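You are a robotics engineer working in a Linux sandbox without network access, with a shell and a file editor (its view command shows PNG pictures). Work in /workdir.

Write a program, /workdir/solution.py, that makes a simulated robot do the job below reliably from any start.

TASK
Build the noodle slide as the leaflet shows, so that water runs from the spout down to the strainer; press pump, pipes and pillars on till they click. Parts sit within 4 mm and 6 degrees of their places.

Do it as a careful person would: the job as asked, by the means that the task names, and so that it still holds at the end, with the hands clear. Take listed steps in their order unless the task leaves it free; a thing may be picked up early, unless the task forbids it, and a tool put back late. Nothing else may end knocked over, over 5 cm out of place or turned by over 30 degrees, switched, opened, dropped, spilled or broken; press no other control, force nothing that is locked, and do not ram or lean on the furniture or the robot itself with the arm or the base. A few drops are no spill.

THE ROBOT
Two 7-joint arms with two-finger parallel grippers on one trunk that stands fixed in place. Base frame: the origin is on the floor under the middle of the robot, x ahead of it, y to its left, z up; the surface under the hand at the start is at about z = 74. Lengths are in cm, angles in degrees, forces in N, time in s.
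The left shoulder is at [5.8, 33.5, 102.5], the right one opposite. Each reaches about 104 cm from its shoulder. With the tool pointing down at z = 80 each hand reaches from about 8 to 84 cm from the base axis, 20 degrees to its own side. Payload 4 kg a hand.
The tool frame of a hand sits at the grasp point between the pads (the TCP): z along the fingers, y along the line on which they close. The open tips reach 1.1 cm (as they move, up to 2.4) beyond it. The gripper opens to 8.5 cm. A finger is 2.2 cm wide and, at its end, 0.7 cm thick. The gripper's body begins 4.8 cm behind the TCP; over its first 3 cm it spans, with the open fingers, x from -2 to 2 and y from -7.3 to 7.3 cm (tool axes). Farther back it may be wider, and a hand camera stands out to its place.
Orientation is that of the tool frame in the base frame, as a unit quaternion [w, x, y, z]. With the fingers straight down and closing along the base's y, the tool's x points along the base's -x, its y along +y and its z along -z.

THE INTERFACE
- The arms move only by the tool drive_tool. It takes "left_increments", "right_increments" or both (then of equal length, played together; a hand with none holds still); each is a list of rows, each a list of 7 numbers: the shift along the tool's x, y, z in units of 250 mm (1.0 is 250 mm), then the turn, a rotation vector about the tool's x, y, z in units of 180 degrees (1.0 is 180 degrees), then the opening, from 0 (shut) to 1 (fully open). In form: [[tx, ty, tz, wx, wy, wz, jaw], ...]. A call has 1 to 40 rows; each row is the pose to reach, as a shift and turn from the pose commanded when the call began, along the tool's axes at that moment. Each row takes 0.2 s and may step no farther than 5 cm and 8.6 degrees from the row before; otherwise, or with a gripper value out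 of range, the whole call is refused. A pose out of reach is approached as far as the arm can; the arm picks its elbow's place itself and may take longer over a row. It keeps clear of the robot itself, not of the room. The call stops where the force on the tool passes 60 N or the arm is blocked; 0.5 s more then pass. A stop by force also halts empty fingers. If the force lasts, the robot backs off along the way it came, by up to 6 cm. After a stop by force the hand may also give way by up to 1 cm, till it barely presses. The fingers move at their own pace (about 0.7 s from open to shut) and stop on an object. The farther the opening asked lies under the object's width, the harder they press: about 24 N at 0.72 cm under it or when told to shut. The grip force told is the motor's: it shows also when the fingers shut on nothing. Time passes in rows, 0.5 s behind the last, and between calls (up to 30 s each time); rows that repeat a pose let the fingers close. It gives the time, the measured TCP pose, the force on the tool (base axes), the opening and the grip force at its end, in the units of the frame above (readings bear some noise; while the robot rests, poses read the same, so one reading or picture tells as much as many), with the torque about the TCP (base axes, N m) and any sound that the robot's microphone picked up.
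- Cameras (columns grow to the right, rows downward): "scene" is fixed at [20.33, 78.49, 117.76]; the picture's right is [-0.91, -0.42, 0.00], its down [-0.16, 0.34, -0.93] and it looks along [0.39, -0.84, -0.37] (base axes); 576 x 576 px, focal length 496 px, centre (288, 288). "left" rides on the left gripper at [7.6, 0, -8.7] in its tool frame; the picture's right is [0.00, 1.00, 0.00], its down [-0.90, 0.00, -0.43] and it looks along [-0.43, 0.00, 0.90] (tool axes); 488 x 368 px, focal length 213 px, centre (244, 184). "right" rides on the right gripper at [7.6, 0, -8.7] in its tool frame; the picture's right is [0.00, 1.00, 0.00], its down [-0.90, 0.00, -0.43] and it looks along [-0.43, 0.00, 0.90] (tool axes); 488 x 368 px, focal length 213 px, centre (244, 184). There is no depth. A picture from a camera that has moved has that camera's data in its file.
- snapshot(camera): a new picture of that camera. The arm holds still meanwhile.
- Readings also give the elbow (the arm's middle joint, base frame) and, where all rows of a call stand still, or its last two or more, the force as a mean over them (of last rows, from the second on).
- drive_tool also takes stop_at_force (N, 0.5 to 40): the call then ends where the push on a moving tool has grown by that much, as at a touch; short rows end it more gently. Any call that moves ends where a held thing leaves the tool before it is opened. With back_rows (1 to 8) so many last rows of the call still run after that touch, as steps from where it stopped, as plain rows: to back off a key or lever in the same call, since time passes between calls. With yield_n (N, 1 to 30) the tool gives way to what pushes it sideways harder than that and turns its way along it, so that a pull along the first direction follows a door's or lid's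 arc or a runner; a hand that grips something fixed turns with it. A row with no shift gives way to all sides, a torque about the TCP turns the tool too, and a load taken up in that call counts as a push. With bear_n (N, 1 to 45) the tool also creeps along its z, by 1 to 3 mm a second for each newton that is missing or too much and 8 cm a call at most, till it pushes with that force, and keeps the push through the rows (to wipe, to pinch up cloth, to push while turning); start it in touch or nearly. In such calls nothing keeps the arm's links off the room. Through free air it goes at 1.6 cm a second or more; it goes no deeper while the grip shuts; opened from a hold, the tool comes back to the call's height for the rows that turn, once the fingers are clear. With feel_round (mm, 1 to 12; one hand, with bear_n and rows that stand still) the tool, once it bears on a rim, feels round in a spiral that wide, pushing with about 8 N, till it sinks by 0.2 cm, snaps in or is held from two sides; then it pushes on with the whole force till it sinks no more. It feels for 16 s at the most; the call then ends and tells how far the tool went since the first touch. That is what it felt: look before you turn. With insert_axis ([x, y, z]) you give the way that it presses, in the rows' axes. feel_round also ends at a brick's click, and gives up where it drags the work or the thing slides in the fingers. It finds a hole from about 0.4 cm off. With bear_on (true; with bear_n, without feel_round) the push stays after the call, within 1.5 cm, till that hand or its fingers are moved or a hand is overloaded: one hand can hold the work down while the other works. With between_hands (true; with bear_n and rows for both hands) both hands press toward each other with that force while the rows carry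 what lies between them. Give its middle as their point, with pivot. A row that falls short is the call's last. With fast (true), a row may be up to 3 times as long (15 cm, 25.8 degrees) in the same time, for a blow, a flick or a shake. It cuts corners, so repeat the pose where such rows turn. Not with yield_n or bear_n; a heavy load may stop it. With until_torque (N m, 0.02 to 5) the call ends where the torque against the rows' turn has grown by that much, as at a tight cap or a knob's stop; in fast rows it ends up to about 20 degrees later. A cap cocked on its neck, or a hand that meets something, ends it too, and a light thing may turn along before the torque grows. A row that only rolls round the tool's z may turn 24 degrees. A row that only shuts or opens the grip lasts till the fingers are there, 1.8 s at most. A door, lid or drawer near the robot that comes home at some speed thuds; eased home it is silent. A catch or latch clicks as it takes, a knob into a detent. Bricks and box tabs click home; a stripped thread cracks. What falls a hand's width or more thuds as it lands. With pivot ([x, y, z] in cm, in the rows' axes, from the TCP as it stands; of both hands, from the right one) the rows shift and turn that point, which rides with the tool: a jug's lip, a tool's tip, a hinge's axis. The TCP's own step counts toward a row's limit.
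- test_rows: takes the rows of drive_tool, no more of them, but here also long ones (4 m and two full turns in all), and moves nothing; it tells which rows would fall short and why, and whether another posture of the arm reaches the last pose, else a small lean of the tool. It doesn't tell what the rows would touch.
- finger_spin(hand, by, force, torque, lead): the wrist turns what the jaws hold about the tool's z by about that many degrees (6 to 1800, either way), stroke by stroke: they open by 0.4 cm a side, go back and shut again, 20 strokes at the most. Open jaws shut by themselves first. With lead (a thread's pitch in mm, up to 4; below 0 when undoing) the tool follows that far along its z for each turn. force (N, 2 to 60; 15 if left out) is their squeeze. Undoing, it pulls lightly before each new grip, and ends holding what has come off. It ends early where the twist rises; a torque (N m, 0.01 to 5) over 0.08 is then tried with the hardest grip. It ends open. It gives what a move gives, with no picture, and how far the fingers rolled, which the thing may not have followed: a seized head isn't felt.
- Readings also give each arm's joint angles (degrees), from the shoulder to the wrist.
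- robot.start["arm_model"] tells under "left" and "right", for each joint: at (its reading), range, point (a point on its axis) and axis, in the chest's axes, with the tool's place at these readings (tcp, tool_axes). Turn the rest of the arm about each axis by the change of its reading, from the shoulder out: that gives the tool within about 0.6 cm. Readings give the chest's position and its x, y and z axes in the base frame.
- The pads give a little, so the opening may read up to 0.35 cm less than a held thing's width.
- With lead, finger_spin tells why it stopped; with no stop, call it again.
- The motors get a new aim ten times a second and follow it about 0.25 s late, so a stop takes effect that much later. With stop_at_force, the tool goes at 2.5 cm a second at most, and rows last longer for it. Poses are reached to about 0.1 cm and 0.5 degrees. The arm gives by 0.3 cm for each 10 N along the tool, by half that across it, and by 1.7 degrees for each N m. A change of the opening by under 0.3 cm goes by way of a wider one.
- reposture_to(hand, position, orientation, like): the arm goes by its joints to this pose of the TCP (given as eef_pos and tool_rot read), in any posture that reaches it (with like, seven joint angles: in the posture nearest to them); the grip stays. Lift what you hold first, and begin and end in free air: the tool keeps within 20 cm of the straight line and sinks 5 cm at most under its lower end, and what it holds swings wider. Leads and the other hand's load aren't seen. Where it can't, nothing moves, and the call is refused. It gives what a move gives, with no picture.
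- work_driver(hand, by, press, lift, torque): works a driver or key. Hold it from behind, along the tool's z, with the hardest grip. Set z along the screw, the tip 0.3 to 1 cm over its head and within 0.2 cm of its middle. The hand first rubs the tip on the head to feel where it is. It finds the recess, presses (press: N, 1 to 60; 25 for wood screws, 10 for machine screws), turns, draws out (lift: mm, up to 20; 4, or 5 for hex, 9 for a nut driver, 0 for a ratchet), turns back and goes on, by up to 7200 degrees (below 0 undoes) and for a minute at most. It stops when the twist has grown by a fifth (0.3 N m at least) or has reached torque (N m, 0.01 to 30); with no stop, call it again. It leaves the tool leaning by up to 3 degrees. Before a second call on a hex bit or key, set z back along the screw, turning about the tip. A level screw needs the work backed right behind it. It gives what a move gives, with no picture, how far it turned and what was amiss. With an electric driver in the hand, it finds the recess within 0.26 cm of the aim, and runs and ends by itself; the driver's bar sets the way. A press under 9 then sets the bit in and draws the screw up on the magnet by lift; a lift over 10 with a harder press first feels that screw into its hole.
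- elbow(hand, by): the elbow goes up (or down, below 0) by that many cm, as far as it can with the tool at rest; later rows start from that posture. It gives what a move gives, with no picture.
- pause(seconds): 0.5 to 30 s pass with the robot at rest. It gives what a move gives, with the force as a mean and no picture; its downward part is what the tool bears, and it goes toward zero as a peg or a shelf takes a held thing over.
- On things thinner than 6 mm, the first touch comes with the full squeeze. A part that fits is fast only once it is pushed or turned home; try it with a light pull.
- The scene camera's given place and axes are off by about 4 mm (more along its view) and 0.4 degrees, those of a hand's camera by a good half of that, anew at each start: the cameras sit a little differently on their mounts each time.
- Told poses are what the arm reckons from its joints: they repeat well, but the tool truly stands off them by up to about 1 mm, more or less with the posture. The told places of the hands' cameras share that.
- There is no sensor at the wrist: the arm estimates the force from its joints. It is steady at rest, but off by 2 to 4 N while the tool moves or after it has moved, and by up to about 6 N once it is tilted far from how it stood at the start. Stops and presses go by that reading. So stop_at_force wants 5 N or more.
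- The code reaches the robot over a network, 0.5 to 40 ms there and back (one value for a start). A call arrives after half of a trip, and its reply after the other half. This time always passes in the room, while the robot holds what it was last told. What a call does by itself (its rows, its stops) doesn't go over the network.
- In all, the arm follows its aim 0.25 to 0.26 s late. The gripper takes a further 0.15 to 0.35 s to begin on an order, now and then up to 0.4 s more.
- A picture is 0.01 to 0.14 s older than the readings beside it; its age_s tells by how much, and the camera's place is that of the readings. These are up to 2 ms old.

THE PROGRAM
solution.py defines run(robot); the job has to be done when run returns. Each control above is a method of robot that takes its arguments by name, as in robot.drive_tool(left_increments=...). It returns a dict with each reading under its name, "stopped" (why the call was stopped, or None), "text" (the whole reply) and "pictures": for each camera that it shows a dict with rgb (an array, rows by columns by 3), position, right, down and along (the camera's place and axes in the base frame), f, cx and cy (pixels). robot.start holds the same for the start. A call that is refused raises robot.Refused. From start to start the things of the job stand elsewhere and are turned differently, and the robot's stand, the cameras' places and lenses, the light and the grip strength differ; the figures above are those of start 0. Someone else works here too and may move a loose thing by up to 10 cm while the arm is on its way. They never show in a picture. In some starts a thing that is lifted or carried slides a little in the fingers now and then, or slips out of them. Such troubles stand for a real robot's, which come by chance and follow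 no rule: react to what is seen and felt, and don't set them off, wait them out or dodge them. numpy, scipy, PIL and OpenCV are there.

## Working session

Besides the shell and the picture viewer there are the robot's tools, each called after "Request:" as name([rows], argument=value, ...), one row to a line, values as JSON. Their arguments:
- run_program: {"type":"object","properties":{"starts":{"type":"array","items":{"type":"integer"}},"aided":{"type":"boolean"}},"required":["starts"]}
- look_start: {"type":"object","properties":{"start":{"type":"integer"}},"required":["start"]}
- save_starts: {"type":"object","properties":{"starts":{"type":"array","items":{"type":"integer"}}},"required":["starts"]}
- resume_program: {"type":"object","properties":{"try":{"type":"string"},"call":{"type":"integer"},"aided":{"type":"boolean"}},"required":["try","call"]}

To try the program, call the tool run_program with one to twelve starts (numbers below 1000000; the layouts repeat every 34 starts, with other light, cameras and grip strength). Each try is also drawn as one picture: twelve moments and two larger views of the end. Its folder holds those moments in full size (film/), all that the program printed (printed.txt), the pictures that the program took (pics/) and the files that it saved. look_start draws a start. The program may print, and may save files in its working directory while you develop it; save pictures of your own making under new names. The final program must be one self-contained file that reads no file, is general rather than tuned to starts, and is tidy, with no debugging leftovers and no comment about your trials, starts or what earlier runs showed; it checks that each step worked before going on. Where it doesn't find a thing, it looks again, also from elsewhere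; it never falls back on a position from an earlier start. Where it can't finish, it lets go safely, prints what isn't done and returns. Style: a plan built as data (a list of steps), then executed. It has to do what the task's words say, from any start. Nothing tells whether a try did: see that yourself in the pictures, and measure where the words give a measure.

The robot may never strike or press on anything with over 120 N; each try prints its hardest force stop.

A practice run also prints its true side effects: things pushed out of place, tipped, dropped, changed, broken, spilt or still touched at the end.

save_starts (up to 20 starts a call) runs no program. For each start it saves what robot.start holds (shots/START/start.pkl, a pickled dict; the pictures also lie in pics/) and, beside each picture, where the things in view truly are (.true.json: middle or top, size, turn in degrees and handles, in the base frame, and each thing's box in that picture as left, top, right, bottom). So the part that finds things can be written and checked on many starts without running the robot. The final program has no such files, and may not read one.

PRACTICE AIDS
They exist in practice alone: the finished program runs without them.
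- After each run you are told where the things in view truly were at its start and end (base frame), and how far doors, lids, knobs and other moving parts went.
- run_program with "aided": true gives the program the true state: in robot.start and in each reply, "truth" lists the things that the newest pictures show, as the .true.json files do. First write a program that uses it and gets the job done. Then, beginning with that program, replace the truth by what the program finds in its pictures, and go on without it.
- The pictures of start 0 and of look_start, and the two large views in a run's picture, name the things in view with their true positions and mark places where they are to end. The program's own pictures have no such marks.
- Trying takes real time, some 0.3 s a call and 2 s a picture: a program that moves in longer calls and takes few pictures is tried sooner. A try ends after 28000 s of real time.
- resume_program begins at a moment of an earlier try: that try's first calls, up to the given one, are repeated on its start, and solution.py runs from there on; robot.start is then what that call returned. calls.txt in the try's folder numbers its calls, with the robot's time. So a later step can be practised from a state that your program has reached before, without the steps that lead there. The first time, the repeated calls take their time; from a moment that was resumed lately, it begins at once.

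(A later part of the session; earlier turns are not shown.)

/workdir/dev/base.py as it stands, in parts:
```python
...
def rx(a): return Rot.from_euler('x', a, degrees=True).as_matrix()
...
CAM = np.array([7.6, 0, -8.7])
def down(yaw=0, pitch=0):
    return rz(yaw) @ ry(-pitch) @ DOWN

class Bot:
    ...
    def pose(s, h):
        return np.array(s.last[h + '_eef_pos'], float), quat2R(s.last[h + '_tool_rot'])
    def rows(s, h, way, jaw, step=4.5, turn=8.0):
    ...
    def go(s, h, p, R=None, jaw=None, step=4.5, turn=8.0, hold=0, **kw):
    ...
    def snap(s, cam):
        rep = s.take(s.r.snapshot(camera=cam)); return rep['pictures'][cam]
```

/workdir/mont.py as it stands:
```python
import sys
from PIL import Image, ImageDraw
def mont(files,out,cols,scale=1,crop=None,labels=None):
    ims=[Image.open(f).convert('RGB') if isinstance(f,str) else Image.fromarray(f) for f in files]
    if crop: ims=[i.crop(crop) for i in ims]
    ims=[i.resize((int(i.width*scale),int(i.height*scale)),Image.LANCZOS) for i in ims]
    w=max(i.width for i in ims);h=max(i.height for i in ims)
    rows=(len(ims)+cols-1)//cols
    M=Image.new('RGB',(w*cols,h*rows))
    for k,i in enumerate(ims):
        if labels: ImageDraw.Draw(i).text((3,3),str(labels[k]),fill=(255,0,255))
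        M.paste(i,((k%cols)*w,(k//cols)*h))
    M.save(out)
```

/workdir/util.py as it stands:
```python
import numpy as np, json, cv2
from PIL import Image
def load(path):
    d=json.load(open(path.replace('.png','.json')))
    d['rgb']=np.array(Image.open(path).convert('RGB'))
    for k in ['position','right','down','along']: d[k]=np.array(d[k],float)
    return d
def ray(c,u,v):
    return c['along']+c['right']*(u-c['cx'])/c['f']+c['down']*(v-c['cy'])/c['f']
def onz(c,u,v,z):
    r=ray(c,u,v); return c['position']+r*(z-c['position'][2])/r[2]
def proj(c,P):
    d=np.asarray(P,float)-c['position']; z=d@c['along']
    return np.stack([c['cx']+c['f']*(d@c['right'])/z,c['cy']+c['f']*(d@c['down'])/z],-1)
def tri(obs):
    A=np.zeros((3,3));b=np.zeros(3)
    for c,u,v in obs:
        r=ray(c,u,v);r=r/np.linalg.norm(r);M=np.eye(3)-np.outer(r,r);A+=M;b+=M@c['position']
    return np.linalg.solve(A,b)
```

View /workdir/v/a.png

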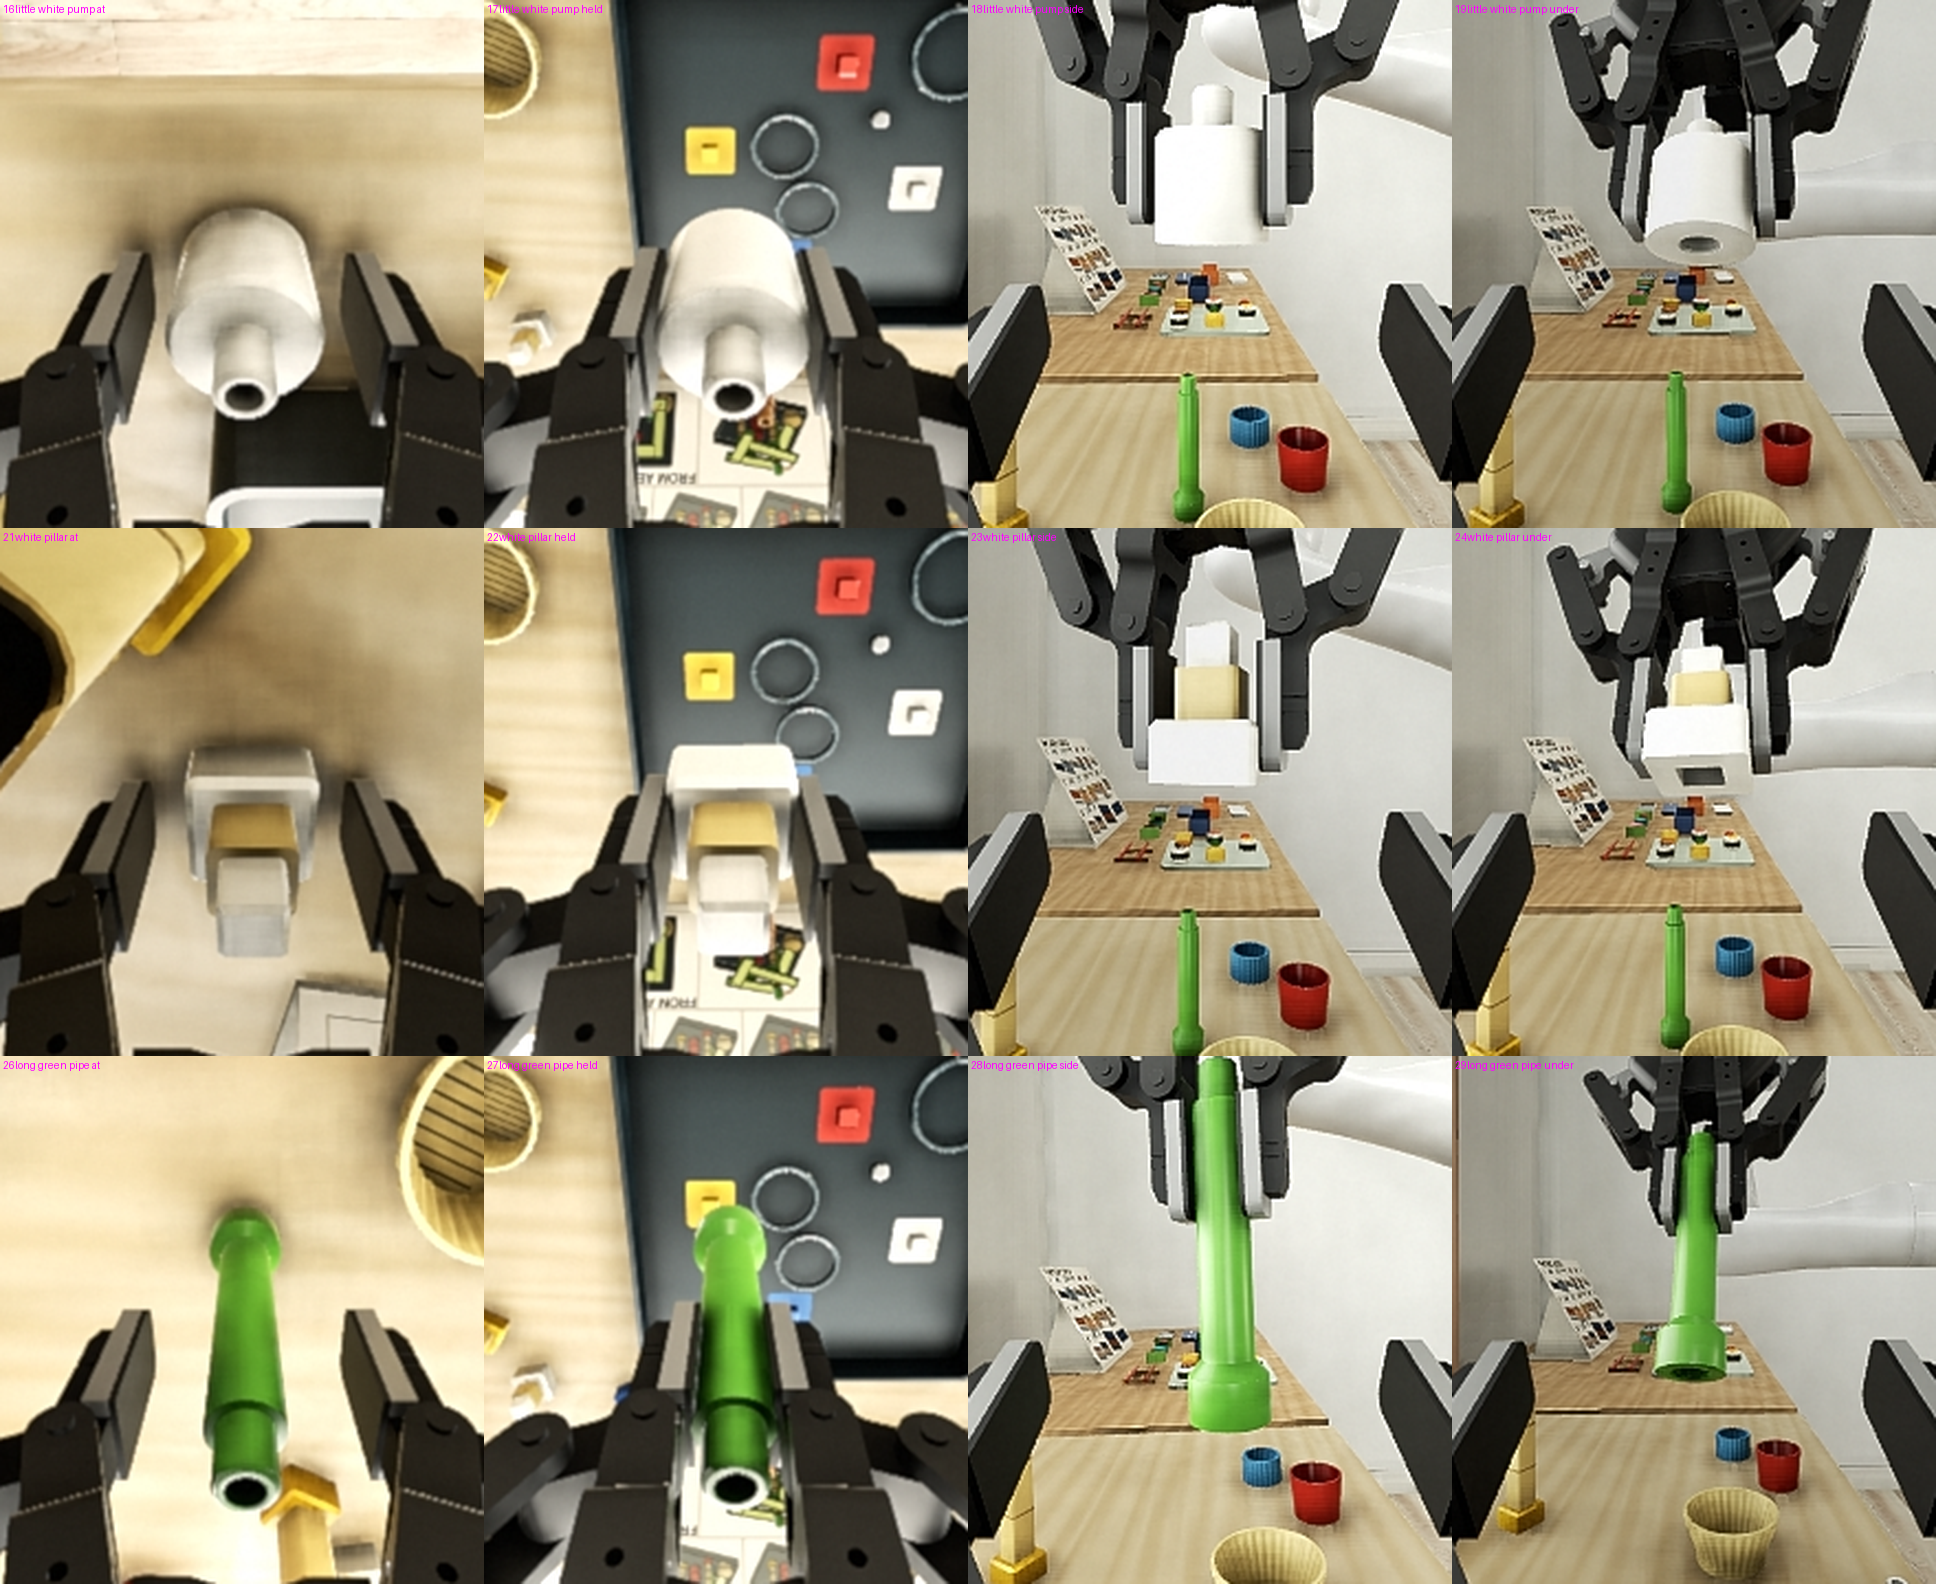

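View /workdir/v/b.png

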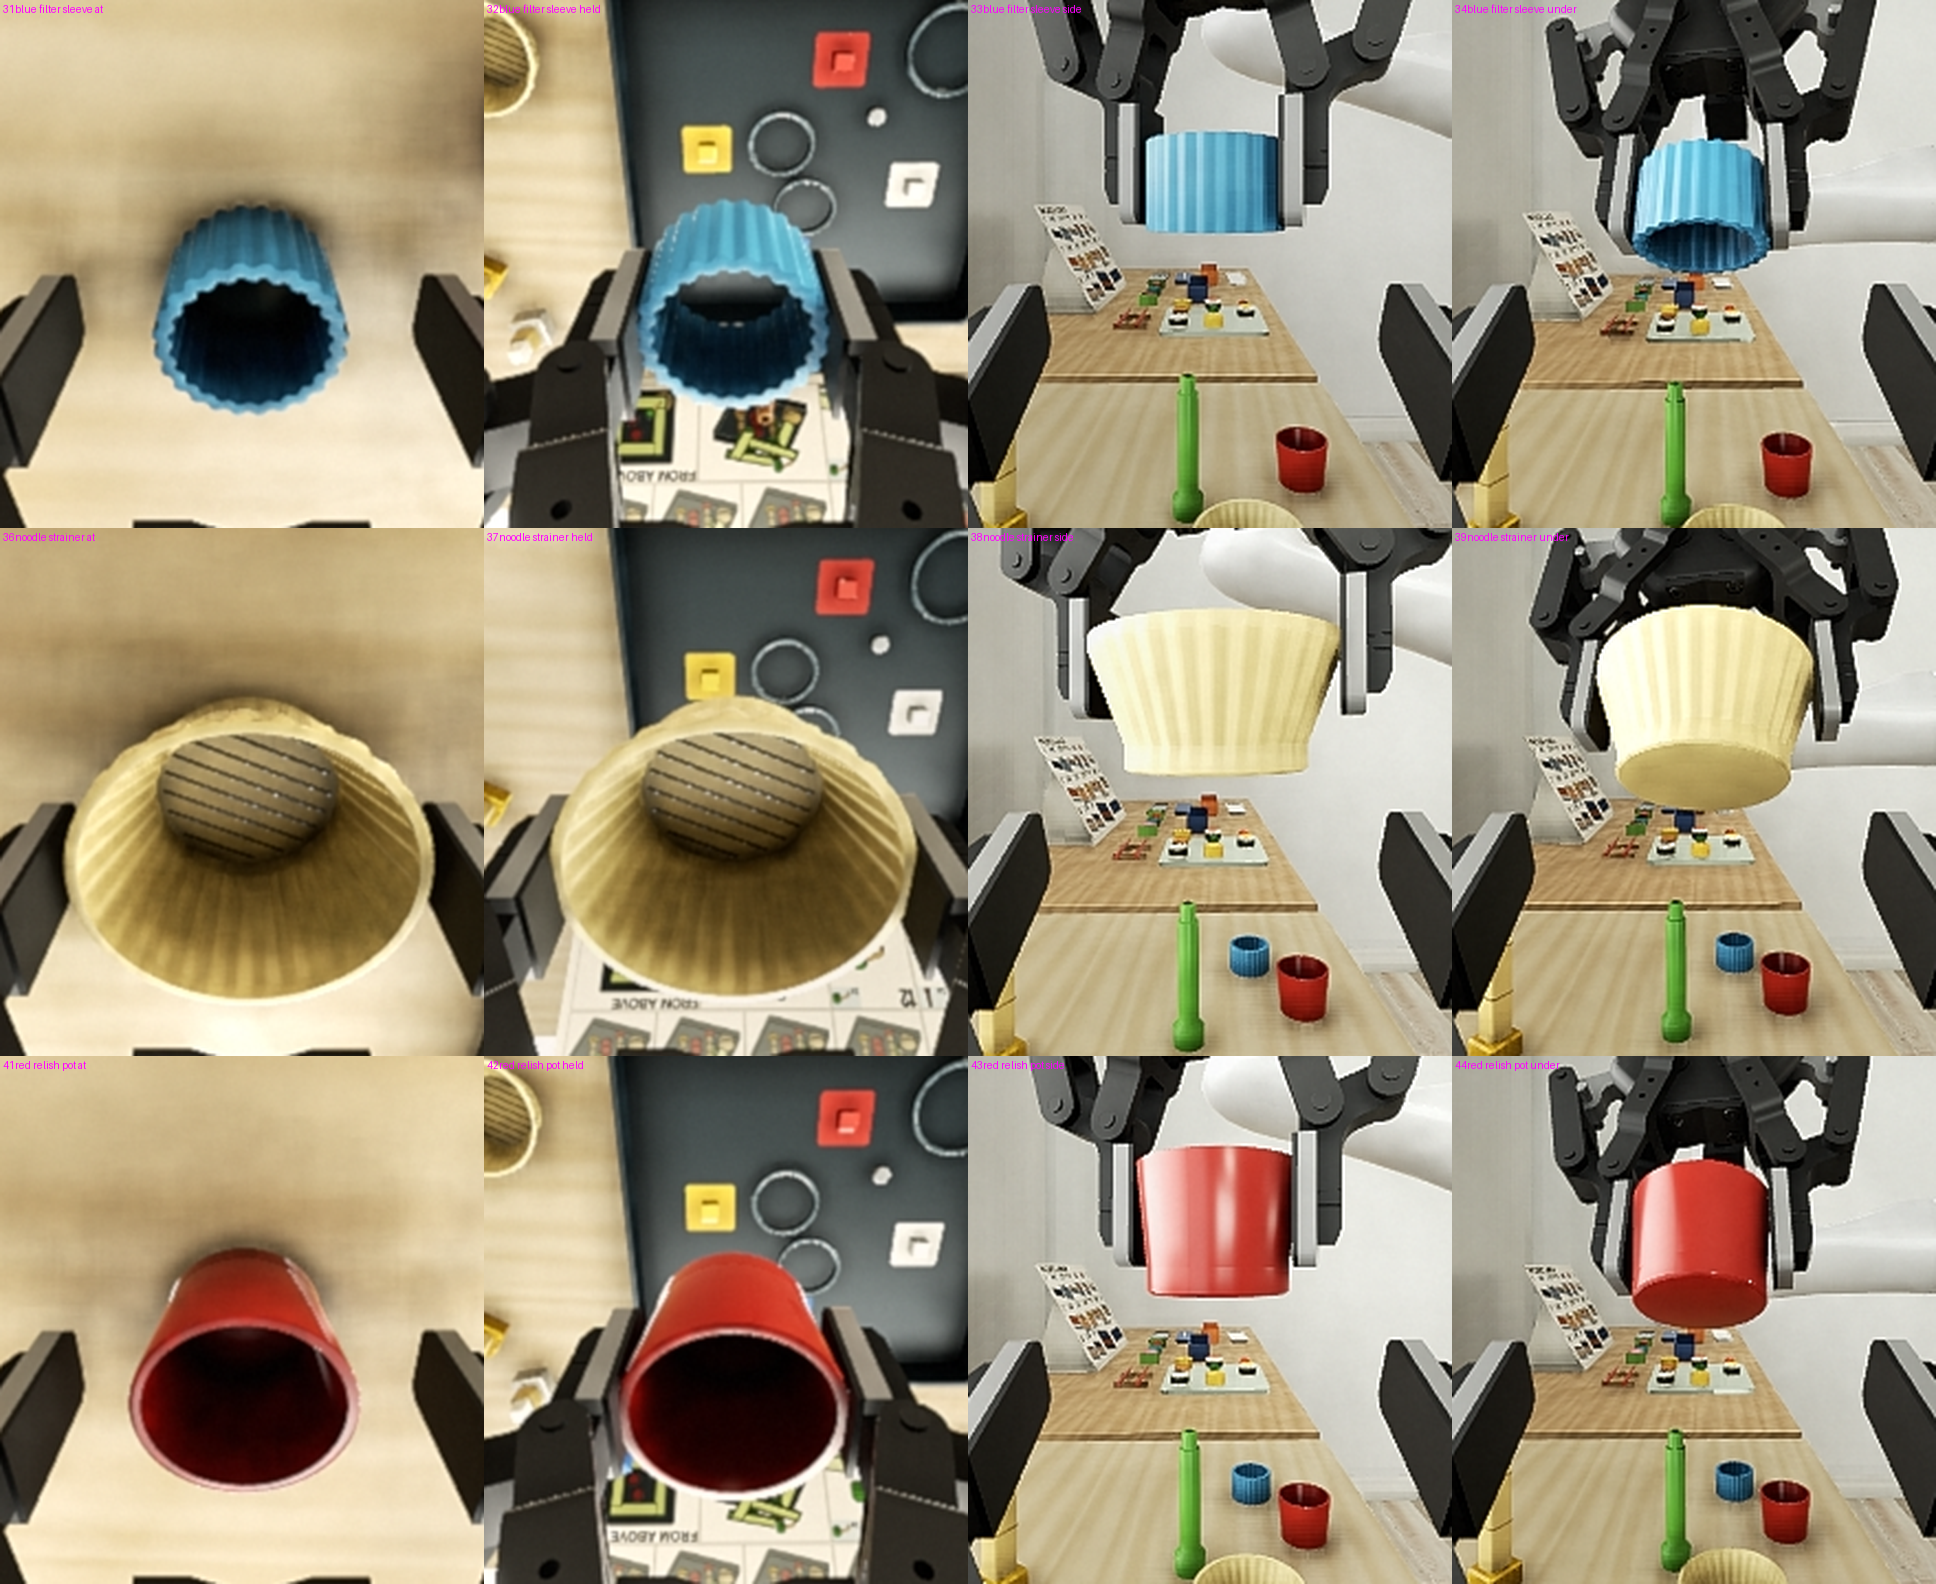

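```bash
cd /workdir; cat > dev/e3.py <<'E'
LOG=[]
def shot(b,cam,tag):
    c=b.snap(cam)
    LOG.append(dict(tag=tag,cam=cam,pic=c,read={k:v for k,v in b.last.items() if k not in('pictures','text')}))
def camlook(along, rightv):
    along=np.array(along,float);along/=np.linalg.norm(along); r=np.array(rightv,float); d=np.cross(along,r)
    C=np.stack([r,d,along],1)
    Ct=np.array([[0,1,0],[-0.903,0,-0.43],[-0.43,0,0.903]]).T
    return Rot.from_matrix(C@Ct.T).as_matrix()
def run(robot):
    b = Bot(robot)
    RL=camlook([0,1,0],[1,0,0])
    S=np.array([50,12,112.])
    def lookfrom(pt,d):
        for k in (0,1): b.go('right',np.array(pt)-[0,d,0]-RL@CAM,RL)
    b.go('right',[50,-25,112],down(-90))
    b.go('right',[50,-25,112],RL)
    for name,xy,zg,yaw,zc in (('chute',(43.9,25),77.6,-95,76.4),('spout',(33.2,9.3),76.3,-80,75.6)):
        p=np.array([*xy,zg])
        lookfrom(S+[0,0,-2],26)
        b.go('left',[p[0],p[1],100],down(yaw),jaw=0.8)
        b.go('left',p+[0,0,14],down(yaw));shot(b,'left',name+' pre')
        b.go('left',p+[0,0,5],down(yaw));shot(b,'left',name+' pre')
        b.go('left',p,down(yaw));shot(b,'left',name+' at')
        rep=b.go('left',p,down(yaw),jaw=0,hold=6); print(name,rep['left_grip_width'],rep['left_grip_force'],rep['truth'])
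        b.go('left',[p[0],p[1],100],down(yaw))
        b.go('left',S,down(-90)); shot(b,'left',name+' held')
        lookfrom(S+[0,0,zc-zg],22); shot(b,'right',name+' end')
        b.go('left',S,down(-180)); 
        lookfrom(S+[0,0,zc-zg],16); shot(b,'right',name+' side')
        lookfrom(S+[0,0,0],24)
        Rt=rx(-70)@down(-180); 
        b.go('left',S,Rt); foot=S+Rt[:,2]*(zg-74)
        lookfrom(foot,14); shot(b,'right',name+' under')
        lookfrom(S,26)
        b.go('left',S,down(-180))
        b.go('left',S,down(-270)); lookfrom(S+[0,0,zc-zg],22); shot(b,'right',name+' end2')
        lookfrom(S,26)
        b.go('left',S,down(-180))
        b.go('left',[p[0],p[1],100],down(yaw))
        b.go('left',p+[0,0,1],down(yaw));b.go('left',p+[0,0,.05],down(yaw))
        b.go('left',p+[0,0,.05],down(yaw),jaw=0.8,hold=5)
        b.go('left',[p[0],p[1],100],down(yaw))
    b.go('left',S,down(-90),jaw=1)
    for yaw,jaw in ((-180,1),(-90,1),(-90,0.6),(-90,0.25),(-90,0)):
        b.go('left',S,down(yaw),jaw=jaw,hold=5); lookfrom(S+[0,0,5],19); shot(b,'right','grip'); shot(b,'left','self')
    b.go('right',[50,-30,112],down(-90))
    b.go('left',[50,12,100],down(-90),jaw=1)
    for yaw in (-90,-180,-270):
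        R=down(yaw,10); c0=np.array([53,1,74.5])
        cam=c0-R@np.array([-0.43,0,0.903])*17
        b.go('left',cam-R@CAM+[0,0,8],R);b.go('left',cam-R@CAM,R); shot(b,'left','tray'); print(b.last['left_joint angles'])
        b.go('left',cam-R@CAM+[0,0,8],R)
    R=down(-270,10)
    cam=np.array([70,-10,76])-R@np.array([-0.43,0,0.903])*24
    b.go('left',[56,0,95],down(-180)); b.go('left',[56,0,95],down(-90)); R=down(-40,15); b.go('left',[67,-2,86],R); shot(b,'left','brown')
    print(robot.test_rows(left_increments=[[0,0,-.2,0,0,0,1],[0,0,-.2,0,0,-.9,1],[-2,0,0,0,0,0,1]]))
    pickle.dump(LOG,open('log.pkl','wb'))
E
cat dev/base.py dev/e3.py > solution.py
```

```text
(no output)
```

Request:
run_program(starts=[0], aided=true)

```text
start 0: the program ran to its end; ended at 139 s after 129 calls; force stops 5, the hardest at 92 N; side effects: none; picture: runs/005_start0/film.png
truly, at the start (base frame, cm): green chute middle [43.9, 25.0, 76.4], turned -95.0 degrees; green chute middle [51.9, 25.4, 76.4], turned 83.0 degrees; green chute middle [64.8, 28.3, 76.4], turned -90.0 degrees; green chute middle [77.9, 29.8, 76.4], turned 175.0 degrees; blue filter sleeve middle [45.6, -48.0, 75.4], turned 57.0 degrees; water spout middle [32.8, 11.6, 75.6], turned 100.0 degrees; noodle strainer middle [47.4, -27.0, 76.0], turned 156.0 degrees; red relish pot middle [76.4, -41.1, 76.0], turned 156.0 degrees; red relish pot middle [41.2, -40.0, 76.0], turned -26.0 degrees; red pillar middle [71.2, 16.9, 82.4], turned -177.0 degrees; yellow pillar middle [66.8, -32.4, 80.4], turned 148.0 degrees; blue pillar middle [74.8, -19.2, 78.4], turned 27.0 degrees; white pillar middle [73.0, -29.0, 76.4], turned 11.0 degrees; little white pump middle [37.9, -16.7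, 76.4], turned 70.0 degrees; long green pipe middle [51.9, -35.3, 79.9], turned -97.0 degrees; short brown pipe middle [76.2, -6.8, 78.3], turned -81.0 degrees
truly, at the end (base frame, cm): green chute middle [33.5, 9.3, 79.6], turned -80.0 degrees; green chute middle [51.9, 25.4, 76.4], turned 83.0 degrees; green chute middle [64.8, 28.3, 76.4], turned -90.0 degrees; green chute middle [77.9, 29.8, 76.4], turned 175.0 degrees; blue filter sleeve middle [45.6, -48.0, 75.4], turned 57.0 degrees; water spout middle [32.8, 11.5, 75.6], turned 101.0 degrees; noodle strainer middle [47.4, -27.0, 76.0], turned 156.0 degrees; red relish pot middle [76.4, -41.1, 76.0], turned 156.0 degrees; red relish pot middle [41.2, -40.0, 76.0], turned -26.0 degrees; red pillar middle [71.2, 16.9, 82.4], turned -177.0 degrees; yellow pillar middle [66.8, -32.4, 80.4], turned 148.0 degrees; blue pillar middle [74.8, -19.2, 78.4], turned 27.0 degrees; white pillar middle [73.0, -29.0, 76.4], turned 11.0 degrees; little white pump middle [37.9, -16.7, 76.4], turned 70.0 degrees; long green pipe middle [51.9, -35.3, 79.9], turned -97.0 degrees; short brown pipe middle [76.2, -6.8, 78.3], turned -81.0 degrees
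at its end (1 is at the shoulder); short by 0.1 cm and 120.0 degrees; no clear posture reaches the last pose from here)', 'left hand would fall short': 'row 2, 3 (row 2: joint 7 at its end (1 is at the shoulder); short by 0.1 cm and 120.0 degrees; no clear posture reaches the last pose from here)', 'truth': [{'name': 'green chute', 'centre': [33.5, 9.3, 79.6], 'size': [18.3, 4.5, 4.8], 'yaw': -80.0, 'tilt': 0, 'foot_top_z': [77.2, 82.0]}, {'name': 'green chute', 'centre': [51.9, 25.4, 76.4], 'size': [18.3, 4.5, 4.8], 'yaw': 83.0, 'tilt': 0, 'foot_top_z': [74.0, 78.8]}, {'name': 'green chute', 'centre': [64.8, 28.3, 76.4], 'size': [18.3, 4.5, 4.8], 'yaw': -90.0, 'tilt': 0, 'foot_top_z': [74.0, 78.8]}, {'name': 'green chute', 'centre': [77.9, 29.8, 76.4], 'size': [18.3, 4.5, 4.8], 'yaw': 175.0, 'tilt': 0, 'foot_top_z': [74.0, 78.8]}, {'name': 'blue filter sleeve', 'centre': [45.6, -48.0, 75.4], 'size': [4.4, 4.4, 2.8], 'yaw': 57.0, 'tilt': 0, 'foot_top_z': [74.0, 76.8]}, {'name': 'water spout', 'centre': [32.8, 11.5, 75.6], 'size': [7.9, 3.2, 3.2], 'yaw': 101.0, 'tilt': 0, 'foot_top_z': [74.0, 77.2]}, {'name': 'noodle strainer', 'centre': [47.4, -27.0, 76.0], 'size': [7.8, 7.8, 4.0], 'yaw': 156.0, 'tilt': 0, 'foot_top_z': [74.0, 78.0]}, {'name': 'red relish pot', 'centre': [76.4, -41.1, 76.0], 'size': [5.0, 5.0, 4.0], 'yaw': 156.0, 'tilt': 0, 'foot_top_z': [74.0, 78.0]}, {'name': 'red relish pot', 'centre': [41.2, -40.0, 76.0], 'size': [5.0, 5.0, 4.0], 'yaw': -26.0, 'tilt': 0, 'foot_top_z': [74.0, 78.0]}, {'name': 'red pillar', 'centre': [71.2, 16.9, 82.4], 'size': [3.2, 3.2, 16.8], 'yaw': -177.0, 'tilt': 0, 'foot_top_z': [74.0, 90.8]}, {'name': 'yellow pillar', 'centre': [66.8, -32.4, 80.4], 'size': [3.2, 3.2, 12.8], 'yaw': 148.0, 'tilt': 0, 'foot_top_z': [74.0, 86.8]}, {'name':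 'blue pillar', 'centre': [74.8, -19.2, 78.4], 'size': [3.2, 3.2, 8.8], 'yaw': 27.0, 'tilt': 0, 'foot_top_z': [74.0, 82.8]}, {'name': 'white pillar', 'centre': [73.0, -29.0, 76.4], 'size': [3.2, 3.2, 4.8], 'yaw': 11.0, 'tilt': 0, 'foot_top_z': [74.0, 78.8]}, {'name': 'little white pump', 'centre': [37.9, -16.7, 76.4], 'size': [3.6, 3.6, 4.8], 'yaw': 70.0, 'tilt': 0, 'foot_top_z': [74.0, 78.8]}, {'name': 'long green pipe', 'centre': [51.9, -35.3, 79.9], 'size': [2.7, 2.7, 11.8], 'yaw': -97.0, 'tilt': 0, 'foot_top_z': [74.0, 85.8]}, {'name': 'short brown pipe', 'centre': [76.2, -6.8, 78.3], 'size': [2.7, 2.7, 8.6], 'yaw': -81.0, 'tilt': 0, 'foot_top_z': [74.0, 82.6]}], 'pictures': {}}
```

```bash
cd /workdir; cut -c1-330 runs/005_start0/printed.txt; python3 -c "
from mont import *
import pickle,numpy as np
L=pickle.load(open('runs/005_start0/log.pkl','rb'))
for i,l in enumerate(L): print(i,l['tag'],l['cam'],l['read']['t'],l['read']['left_eef_pos'],l['read']['left_grip_width'],l['read']['left_joint angles'])
mont([l['pic']['rgb'] for l in L[:12]],'v/a.png',4,labels=[str(i)+l['tag'] for i,l in enumerate(L[:12])])
"
```

```text
chute 0.0 19.8 [{'name': 'green chute', 'centre': [43.9, 25.0, 76.4], 'size': [18.3, 4.5, 4.8], 'yaw': -95.0, 'tilt': 0, 'foot_top_z': [74.0, 78.8]}, {'name': 'green chute', 'centre': [51.9, 25.4, 76.4], 'size': [18.3, 4.5, 4.8], 'yaw': 83.0, 'tilt': 0, 'foot_top_z': [74.0, 78.8]}, {'name': 'green chute', 'centre': [64.8, 28.3, 
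stopped: stopped in row 2 (left hand): the force on the tool passed its limit at 92 N (the readings are from after the stop); the commanded pose is now the measured one
stopped: stopped in row 3 (left hand): the force on the tool passed its limit at 68 N (the readings are from after the stop); the commanded pose is now the measured one
spout 0.05 0.8 [{'name': 'green chute', 'centre': [33.4, 9.3, 79.6], 'size': [18.3, 4.5, 4.8], 'yaw': -80.0, 'tilt': 1, 'foot_top_z': [77.1, 82.1]}, {'name': 'green chute', 'centre': [51.9, 25.4, 76.4], 'size': [18.3, 4.5, 4.8], 'yaw': 83.0, 'tilt': 0, 'foot_top_z': [74.0, 78.8]}, {'name': 'green chute', 'centre': [64.8, 28.3, 7
stopped: stopped in row 6 (left hand): the force on the tool passed its limit at 60 N (the readings are from after the stop); the commanded pose is now the measured one
stopped: stopped in row 2 (left hand): the force on the tool passed its limit at 68 N (the readings are from after the stop); the commanded pose is now the measured one
stopped: stopped in row 3 (left hand): the force on the tool passed its limit at 89 N (the readings are from after the stop); the commanded pose is now the measured one
[19.2, 46.7, -16.1, 85.1, 3.9, 44.3, -122.6]
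[16.2, 60.1, -35.0, 62.1, 24.7, 73.5, -46.9]
[19.4, 61.8, -46.7, 66.5, 48.2, 77.8, 23.4]
{'stopped': None, 'text': 'left hand would fall short: row 2, 3 (row 2: joint 7 at its end (1 is at the shoulder); short by 0.1 cm and 120.0 degrees; no clear posture reaches the last pose from here)', 'left hand would fall short': 'row 2, 3 (row 2: joint 7 at its end (1 is at the shoulder); short by 0.1 cm and 120.0 degrees; no
0 chute pre left 12.3 [43.23, 24.08, 100.06] 6.84 [-25.7, 72.0, -123.0, 99.3, 64.3, 117.5, 175.4]
1 chute pre left 13.1 [43.25, 24.17, 96.72] 6.84 [-25.2, 76.7, -122.8, 103.4, 67.4, 117.4, 175.5]
2 chute at left 14.1 [43.17, 24.23, 92.87] 6.84 [-24.8, 82.1, -122.2, 107.6, 71.3, 117.5, 175.5]
3 chute held left 16.9 [43.22, 23.55, 92.27] 0.0 [-23.6, 82.8, -121.9, 108.2, 72.4, 117.6, 175.3]
4 chute end right 18.3 [43.22, 23.55, 92.27] 0.0 [-23.6, 82.8, -121.9, 108.2, 72.4, 117.5, 175.3]
5 chute side right 20.7 [43.14, 23.45, 92.38] 0.0 [-23.5, 82.7, -121.9, 108.2, 72.2, 117.5, 175.6]
6 chute under right 24.7 [43.08, 23.32, 92.46] 0.0 [-23.7, 82.6, -122.4, 109.2, 72.5, 117.0, 175.6]
7 chute end2 right 33.7 [49.94, 11.94, 111.98] 0.0 [-5.3, 38.7, -71.7, 60.2, 37.6, 102.7, 38.1]
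8 spout pre left 50.5 [33.13, 9.3, 90.28] 3.36 [14.8, 21.7, -34.0, 113.8, 16.0, 49.1, -157.5]
9 spout pre left 51.5 [33.31, 9.27, 81.48] 3.41 [25.5, 30.6, -20.8, 120.2, 19.7, 32.4, -160.3]
10 spout at left 52.6 [33.39, 9.28, 81.47] 3.31 [30.6, 29.6, -14.1, 120.3, 14.3, 31.6, -155.3]
11 spout held left 57.1 [50.13, 11.83, 111.97] 0.0 [16.9, 26.0, -15.6, 60.3, 6.7, 95.0, -120.0]
12 spout end right 58.6 [50.12, 11.85, 111.89] 0.0 [16.9, 26.0, -15.6, 60.5, 6.8, 94.8, -120.2]
13 spout side right 63.4 [50.02, 11.99, 112.02] 0.0 [7.3, 27.9, -34.2, 60.7, 15.5, 95.5, -37.2]
14 spout under right 69.0 [49.98, 11.99, 112.0] 0.0 [-46.5, 39.7, -59.1, 96.6, -42.6, 61.5, 17.4]
15 spout end2 right 77.7 [50.0, 11.98, 112.03] 0.0 [-1.5, 33.1, -55.9, 60.2, 27.2, 98.6, 44.8]
16 grip right 97.4 [49.95, 11.95, 112.06] 8.47 [7.8, 27.7, -33.5, 60.7, 15.2, 95.4, -36.5]
17 self left 97.4 [49.95, 11.95, 112.06] 8.47 [7.8, 27.7, -33.5, 60.7, 15.2, 95.4, -36.5]
18 grip right 103.0 [50.02, 12.06, 111.97] 8.47 [17.3, 25.1, -14.5, 61.6, 6.4, 93.8, -119.8]
19 self left 103.0 [50.02, 12.06, 111.97] 8.47 [17.3, 25.1, -14.5, 61.6, 6.4, 93.8, -119.8]
20 grip right 106.2 [49.96, 11.96, 112.01] 5.09 [17.3, 25.3, -14.5, 61.1, 6.0, 94.3, -120.2]
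21 self left 106.2 [49.96, 11.96, 112.01] 5.09 [17.3, 25.3, -14.5, 61.1, 6.0, 94.3, -120.2]
22 grip right 109.4 [50.05, 12.01, 112.03] 2.09 [17.4, 25.2, -14.5, 61.4, 6.4, 93.9, -119.9]
23 self left 109.4 [50.05, 12.01, 112.03] 2.09 [17.4, 25.2, -14.5, 61.4, 6.4, 93.9, -119.9]
24 grip right 112.6 [49.95, 11.96, 112.01] 0.0 [17.2, 25.3, -14.6, 61.1, 6.0, 94.3, -119.8]
25 self left 112.6 [49.95, 11.96, 112.01] 0.0 [17.2, 25.3, -14.6, 61.1, 6.0, 94.3, -119.8]
26 tray left 120.4 [53.04, 1.76, 81.03] 8.47 [19.2, 46.7, -16.1, 85.1, 3.9, 44.3, -122.6]
27 tray left 125.3 [53.95, 0.95, 81.23] 8.47 [16.2, 60.1, -35.0, 62.1, 24.7, 73.5, -46.9]
28 tray left 130.1 [53.02, 0.12, 81.22] 8.47 [19.4, 61.8, -46.7, 66.5, 48.2, 77.8, 23.4]
29 brown left 138.8 [67.09, -2.01, 86.02] 8.47 [26.6, 52.8, -4.4, 59.8, 1.1, 52.5, -169.5]
```

View /workdir/v/a.png

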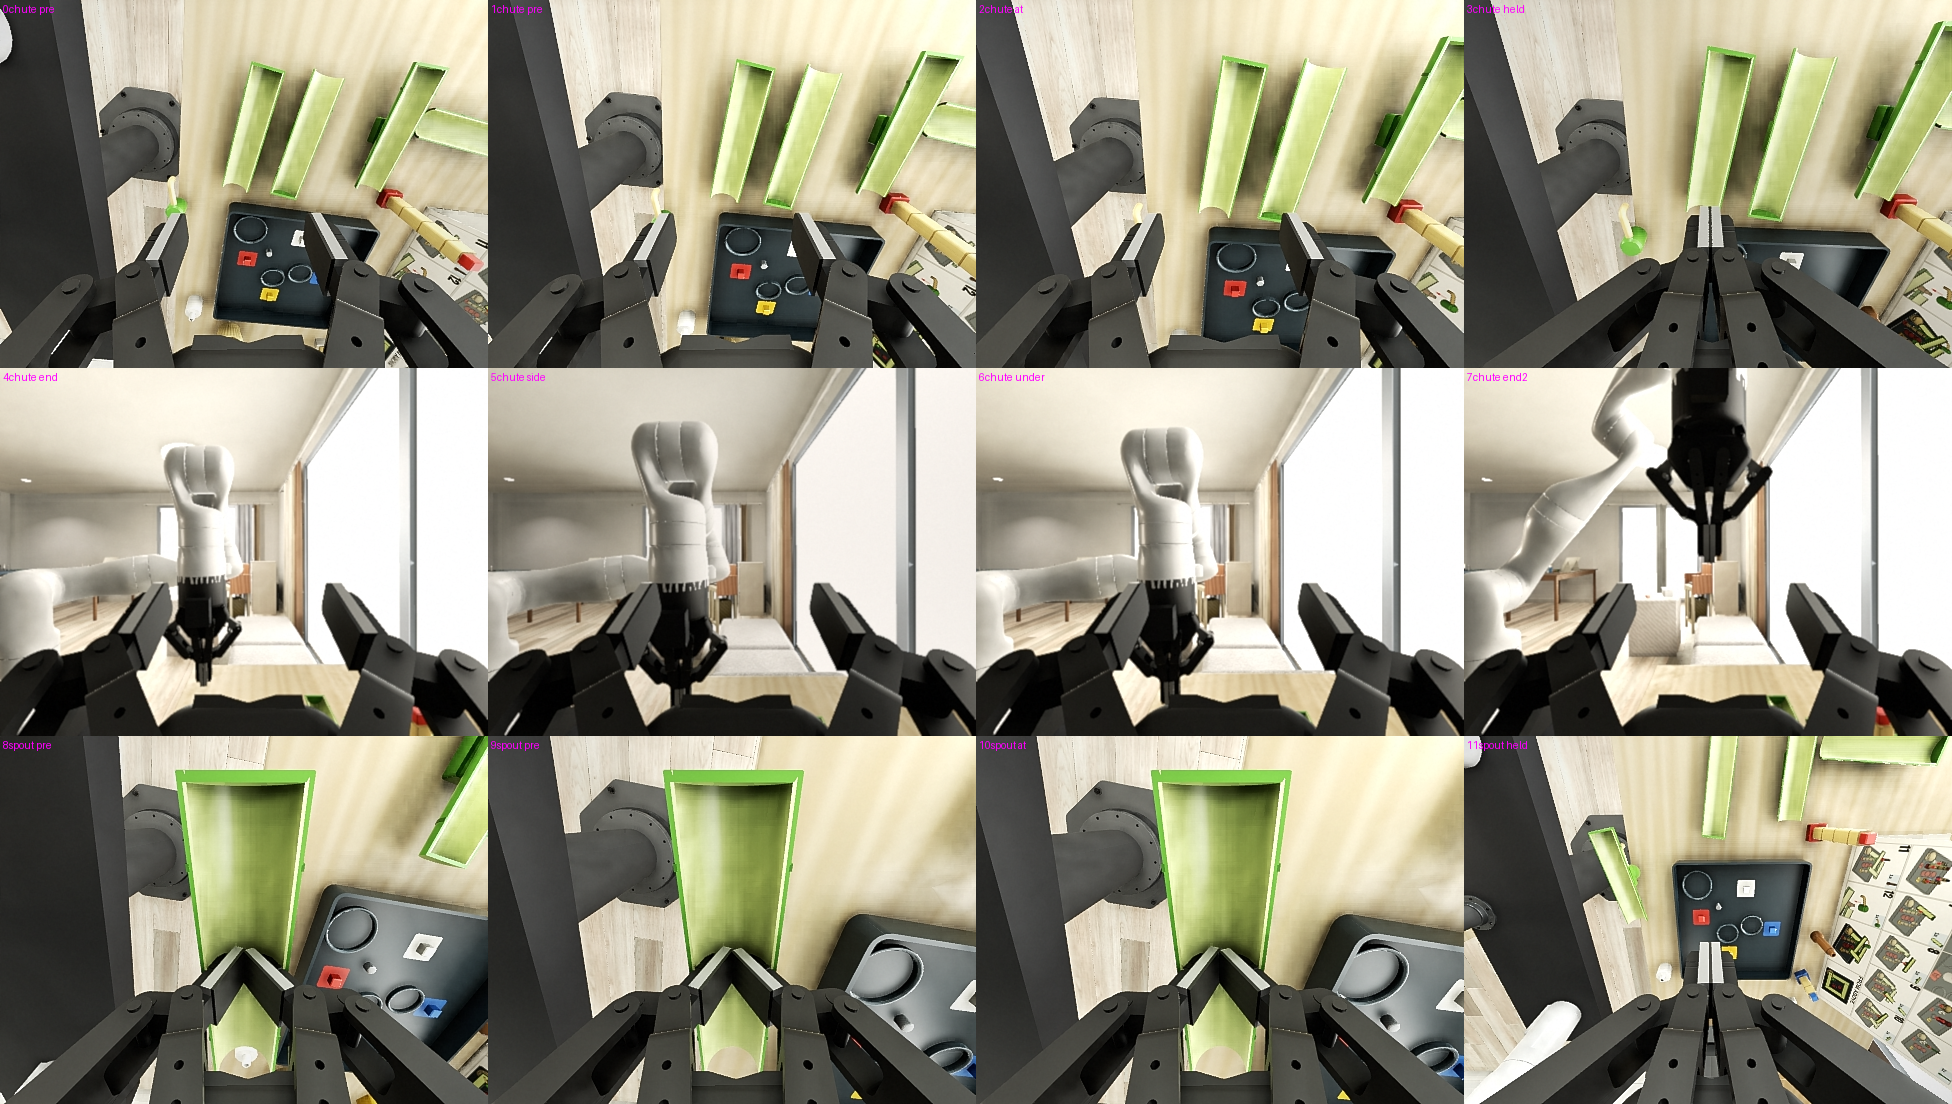

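```bash
cd /workdir; cat >> util.py <<'E'
from scipy.spatial.transform import Rotation as Rot
def toolT(read,h):
    q=read[h+'_tool_rot'];T=np.eye(4);T[:3,:3]=Rot.from_quat([q[1],q[2],q[3],q[0]]).as_matrix();T[:3,3]=read[h+'_eef_pos'];return T
def ortho(c,T,ax,rng,s=40,off=0,grid=1):
    """resample picture on a plane of frame T: ax=(i,j) axes, rng=(a0,a1,b0,b1)"""
    a=np.arange(rng[0],rng[1],1/s);b=np.arange(rng[2],rng[3],1/s)
    A,B=np.meshgrid(a,b);P=np.zeros(A.shape+(3,))+0.;P[...,3-ax[0]-ax[1]]=off;P[...,ax[0]]=A;P[...,ax[1]]=B
    uv=proj(c,P@T[:3,:3].T+T[:3,3])-0.5
    im=cv2.remap(c['rgb'],uv[...,0].astype(np.float32),uv[...,1].astype(np.float32),cv2.INTER_CUBIC)
    ov=im.copy()
    for x in np.arange(np.ceil(rng[0]),rng[1],grid):
        X=int(round((x-rng[0])*s));cv2.line(ov,(X,0),(X,im.shape[0]),(255,0,255),1);cv2.putText(im,'%g'%x,(X+2,12),0,.4,(255,0,0))
    for x in np.arange(np.ceil(rng[2]),rng[3],grid):
        X=int(round((x-rng[2])*s));cv2.line(ov,(0,X),(im.shape[1],X),(255,0,255),1);cv2.putText(im,'%g'%x,(2,X-2),0,.4,(255,0,0))
    return cv2.addWeighted(im,.6,ov,.4,0)
E
python3 -c "
from mont import *
from util import *
import pickle
L=pickle.load(open('runs/005_start0/log.pkl','rb'));L4=pickle.load(open('runs/004_start0/log.pkl','rb'))
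for l in L+L4:
    for k in ['position','right','down','along']: l['pic'][k]=np.array(l['pic'][k])
ims=[ortho(L4[7]['pic'],toolT(L4[7]['read'],'right'),(0,2),(-9,11,-24,4),30)]
ims+=[ortho(L[i]['pic'],toolT(L[i]['read'],'left'),(1,2),(-9,9,-24,4),30) for i in (18,20,22)]
mont(ims,'v/a.png',4)
"
```

```text
(no output)
```

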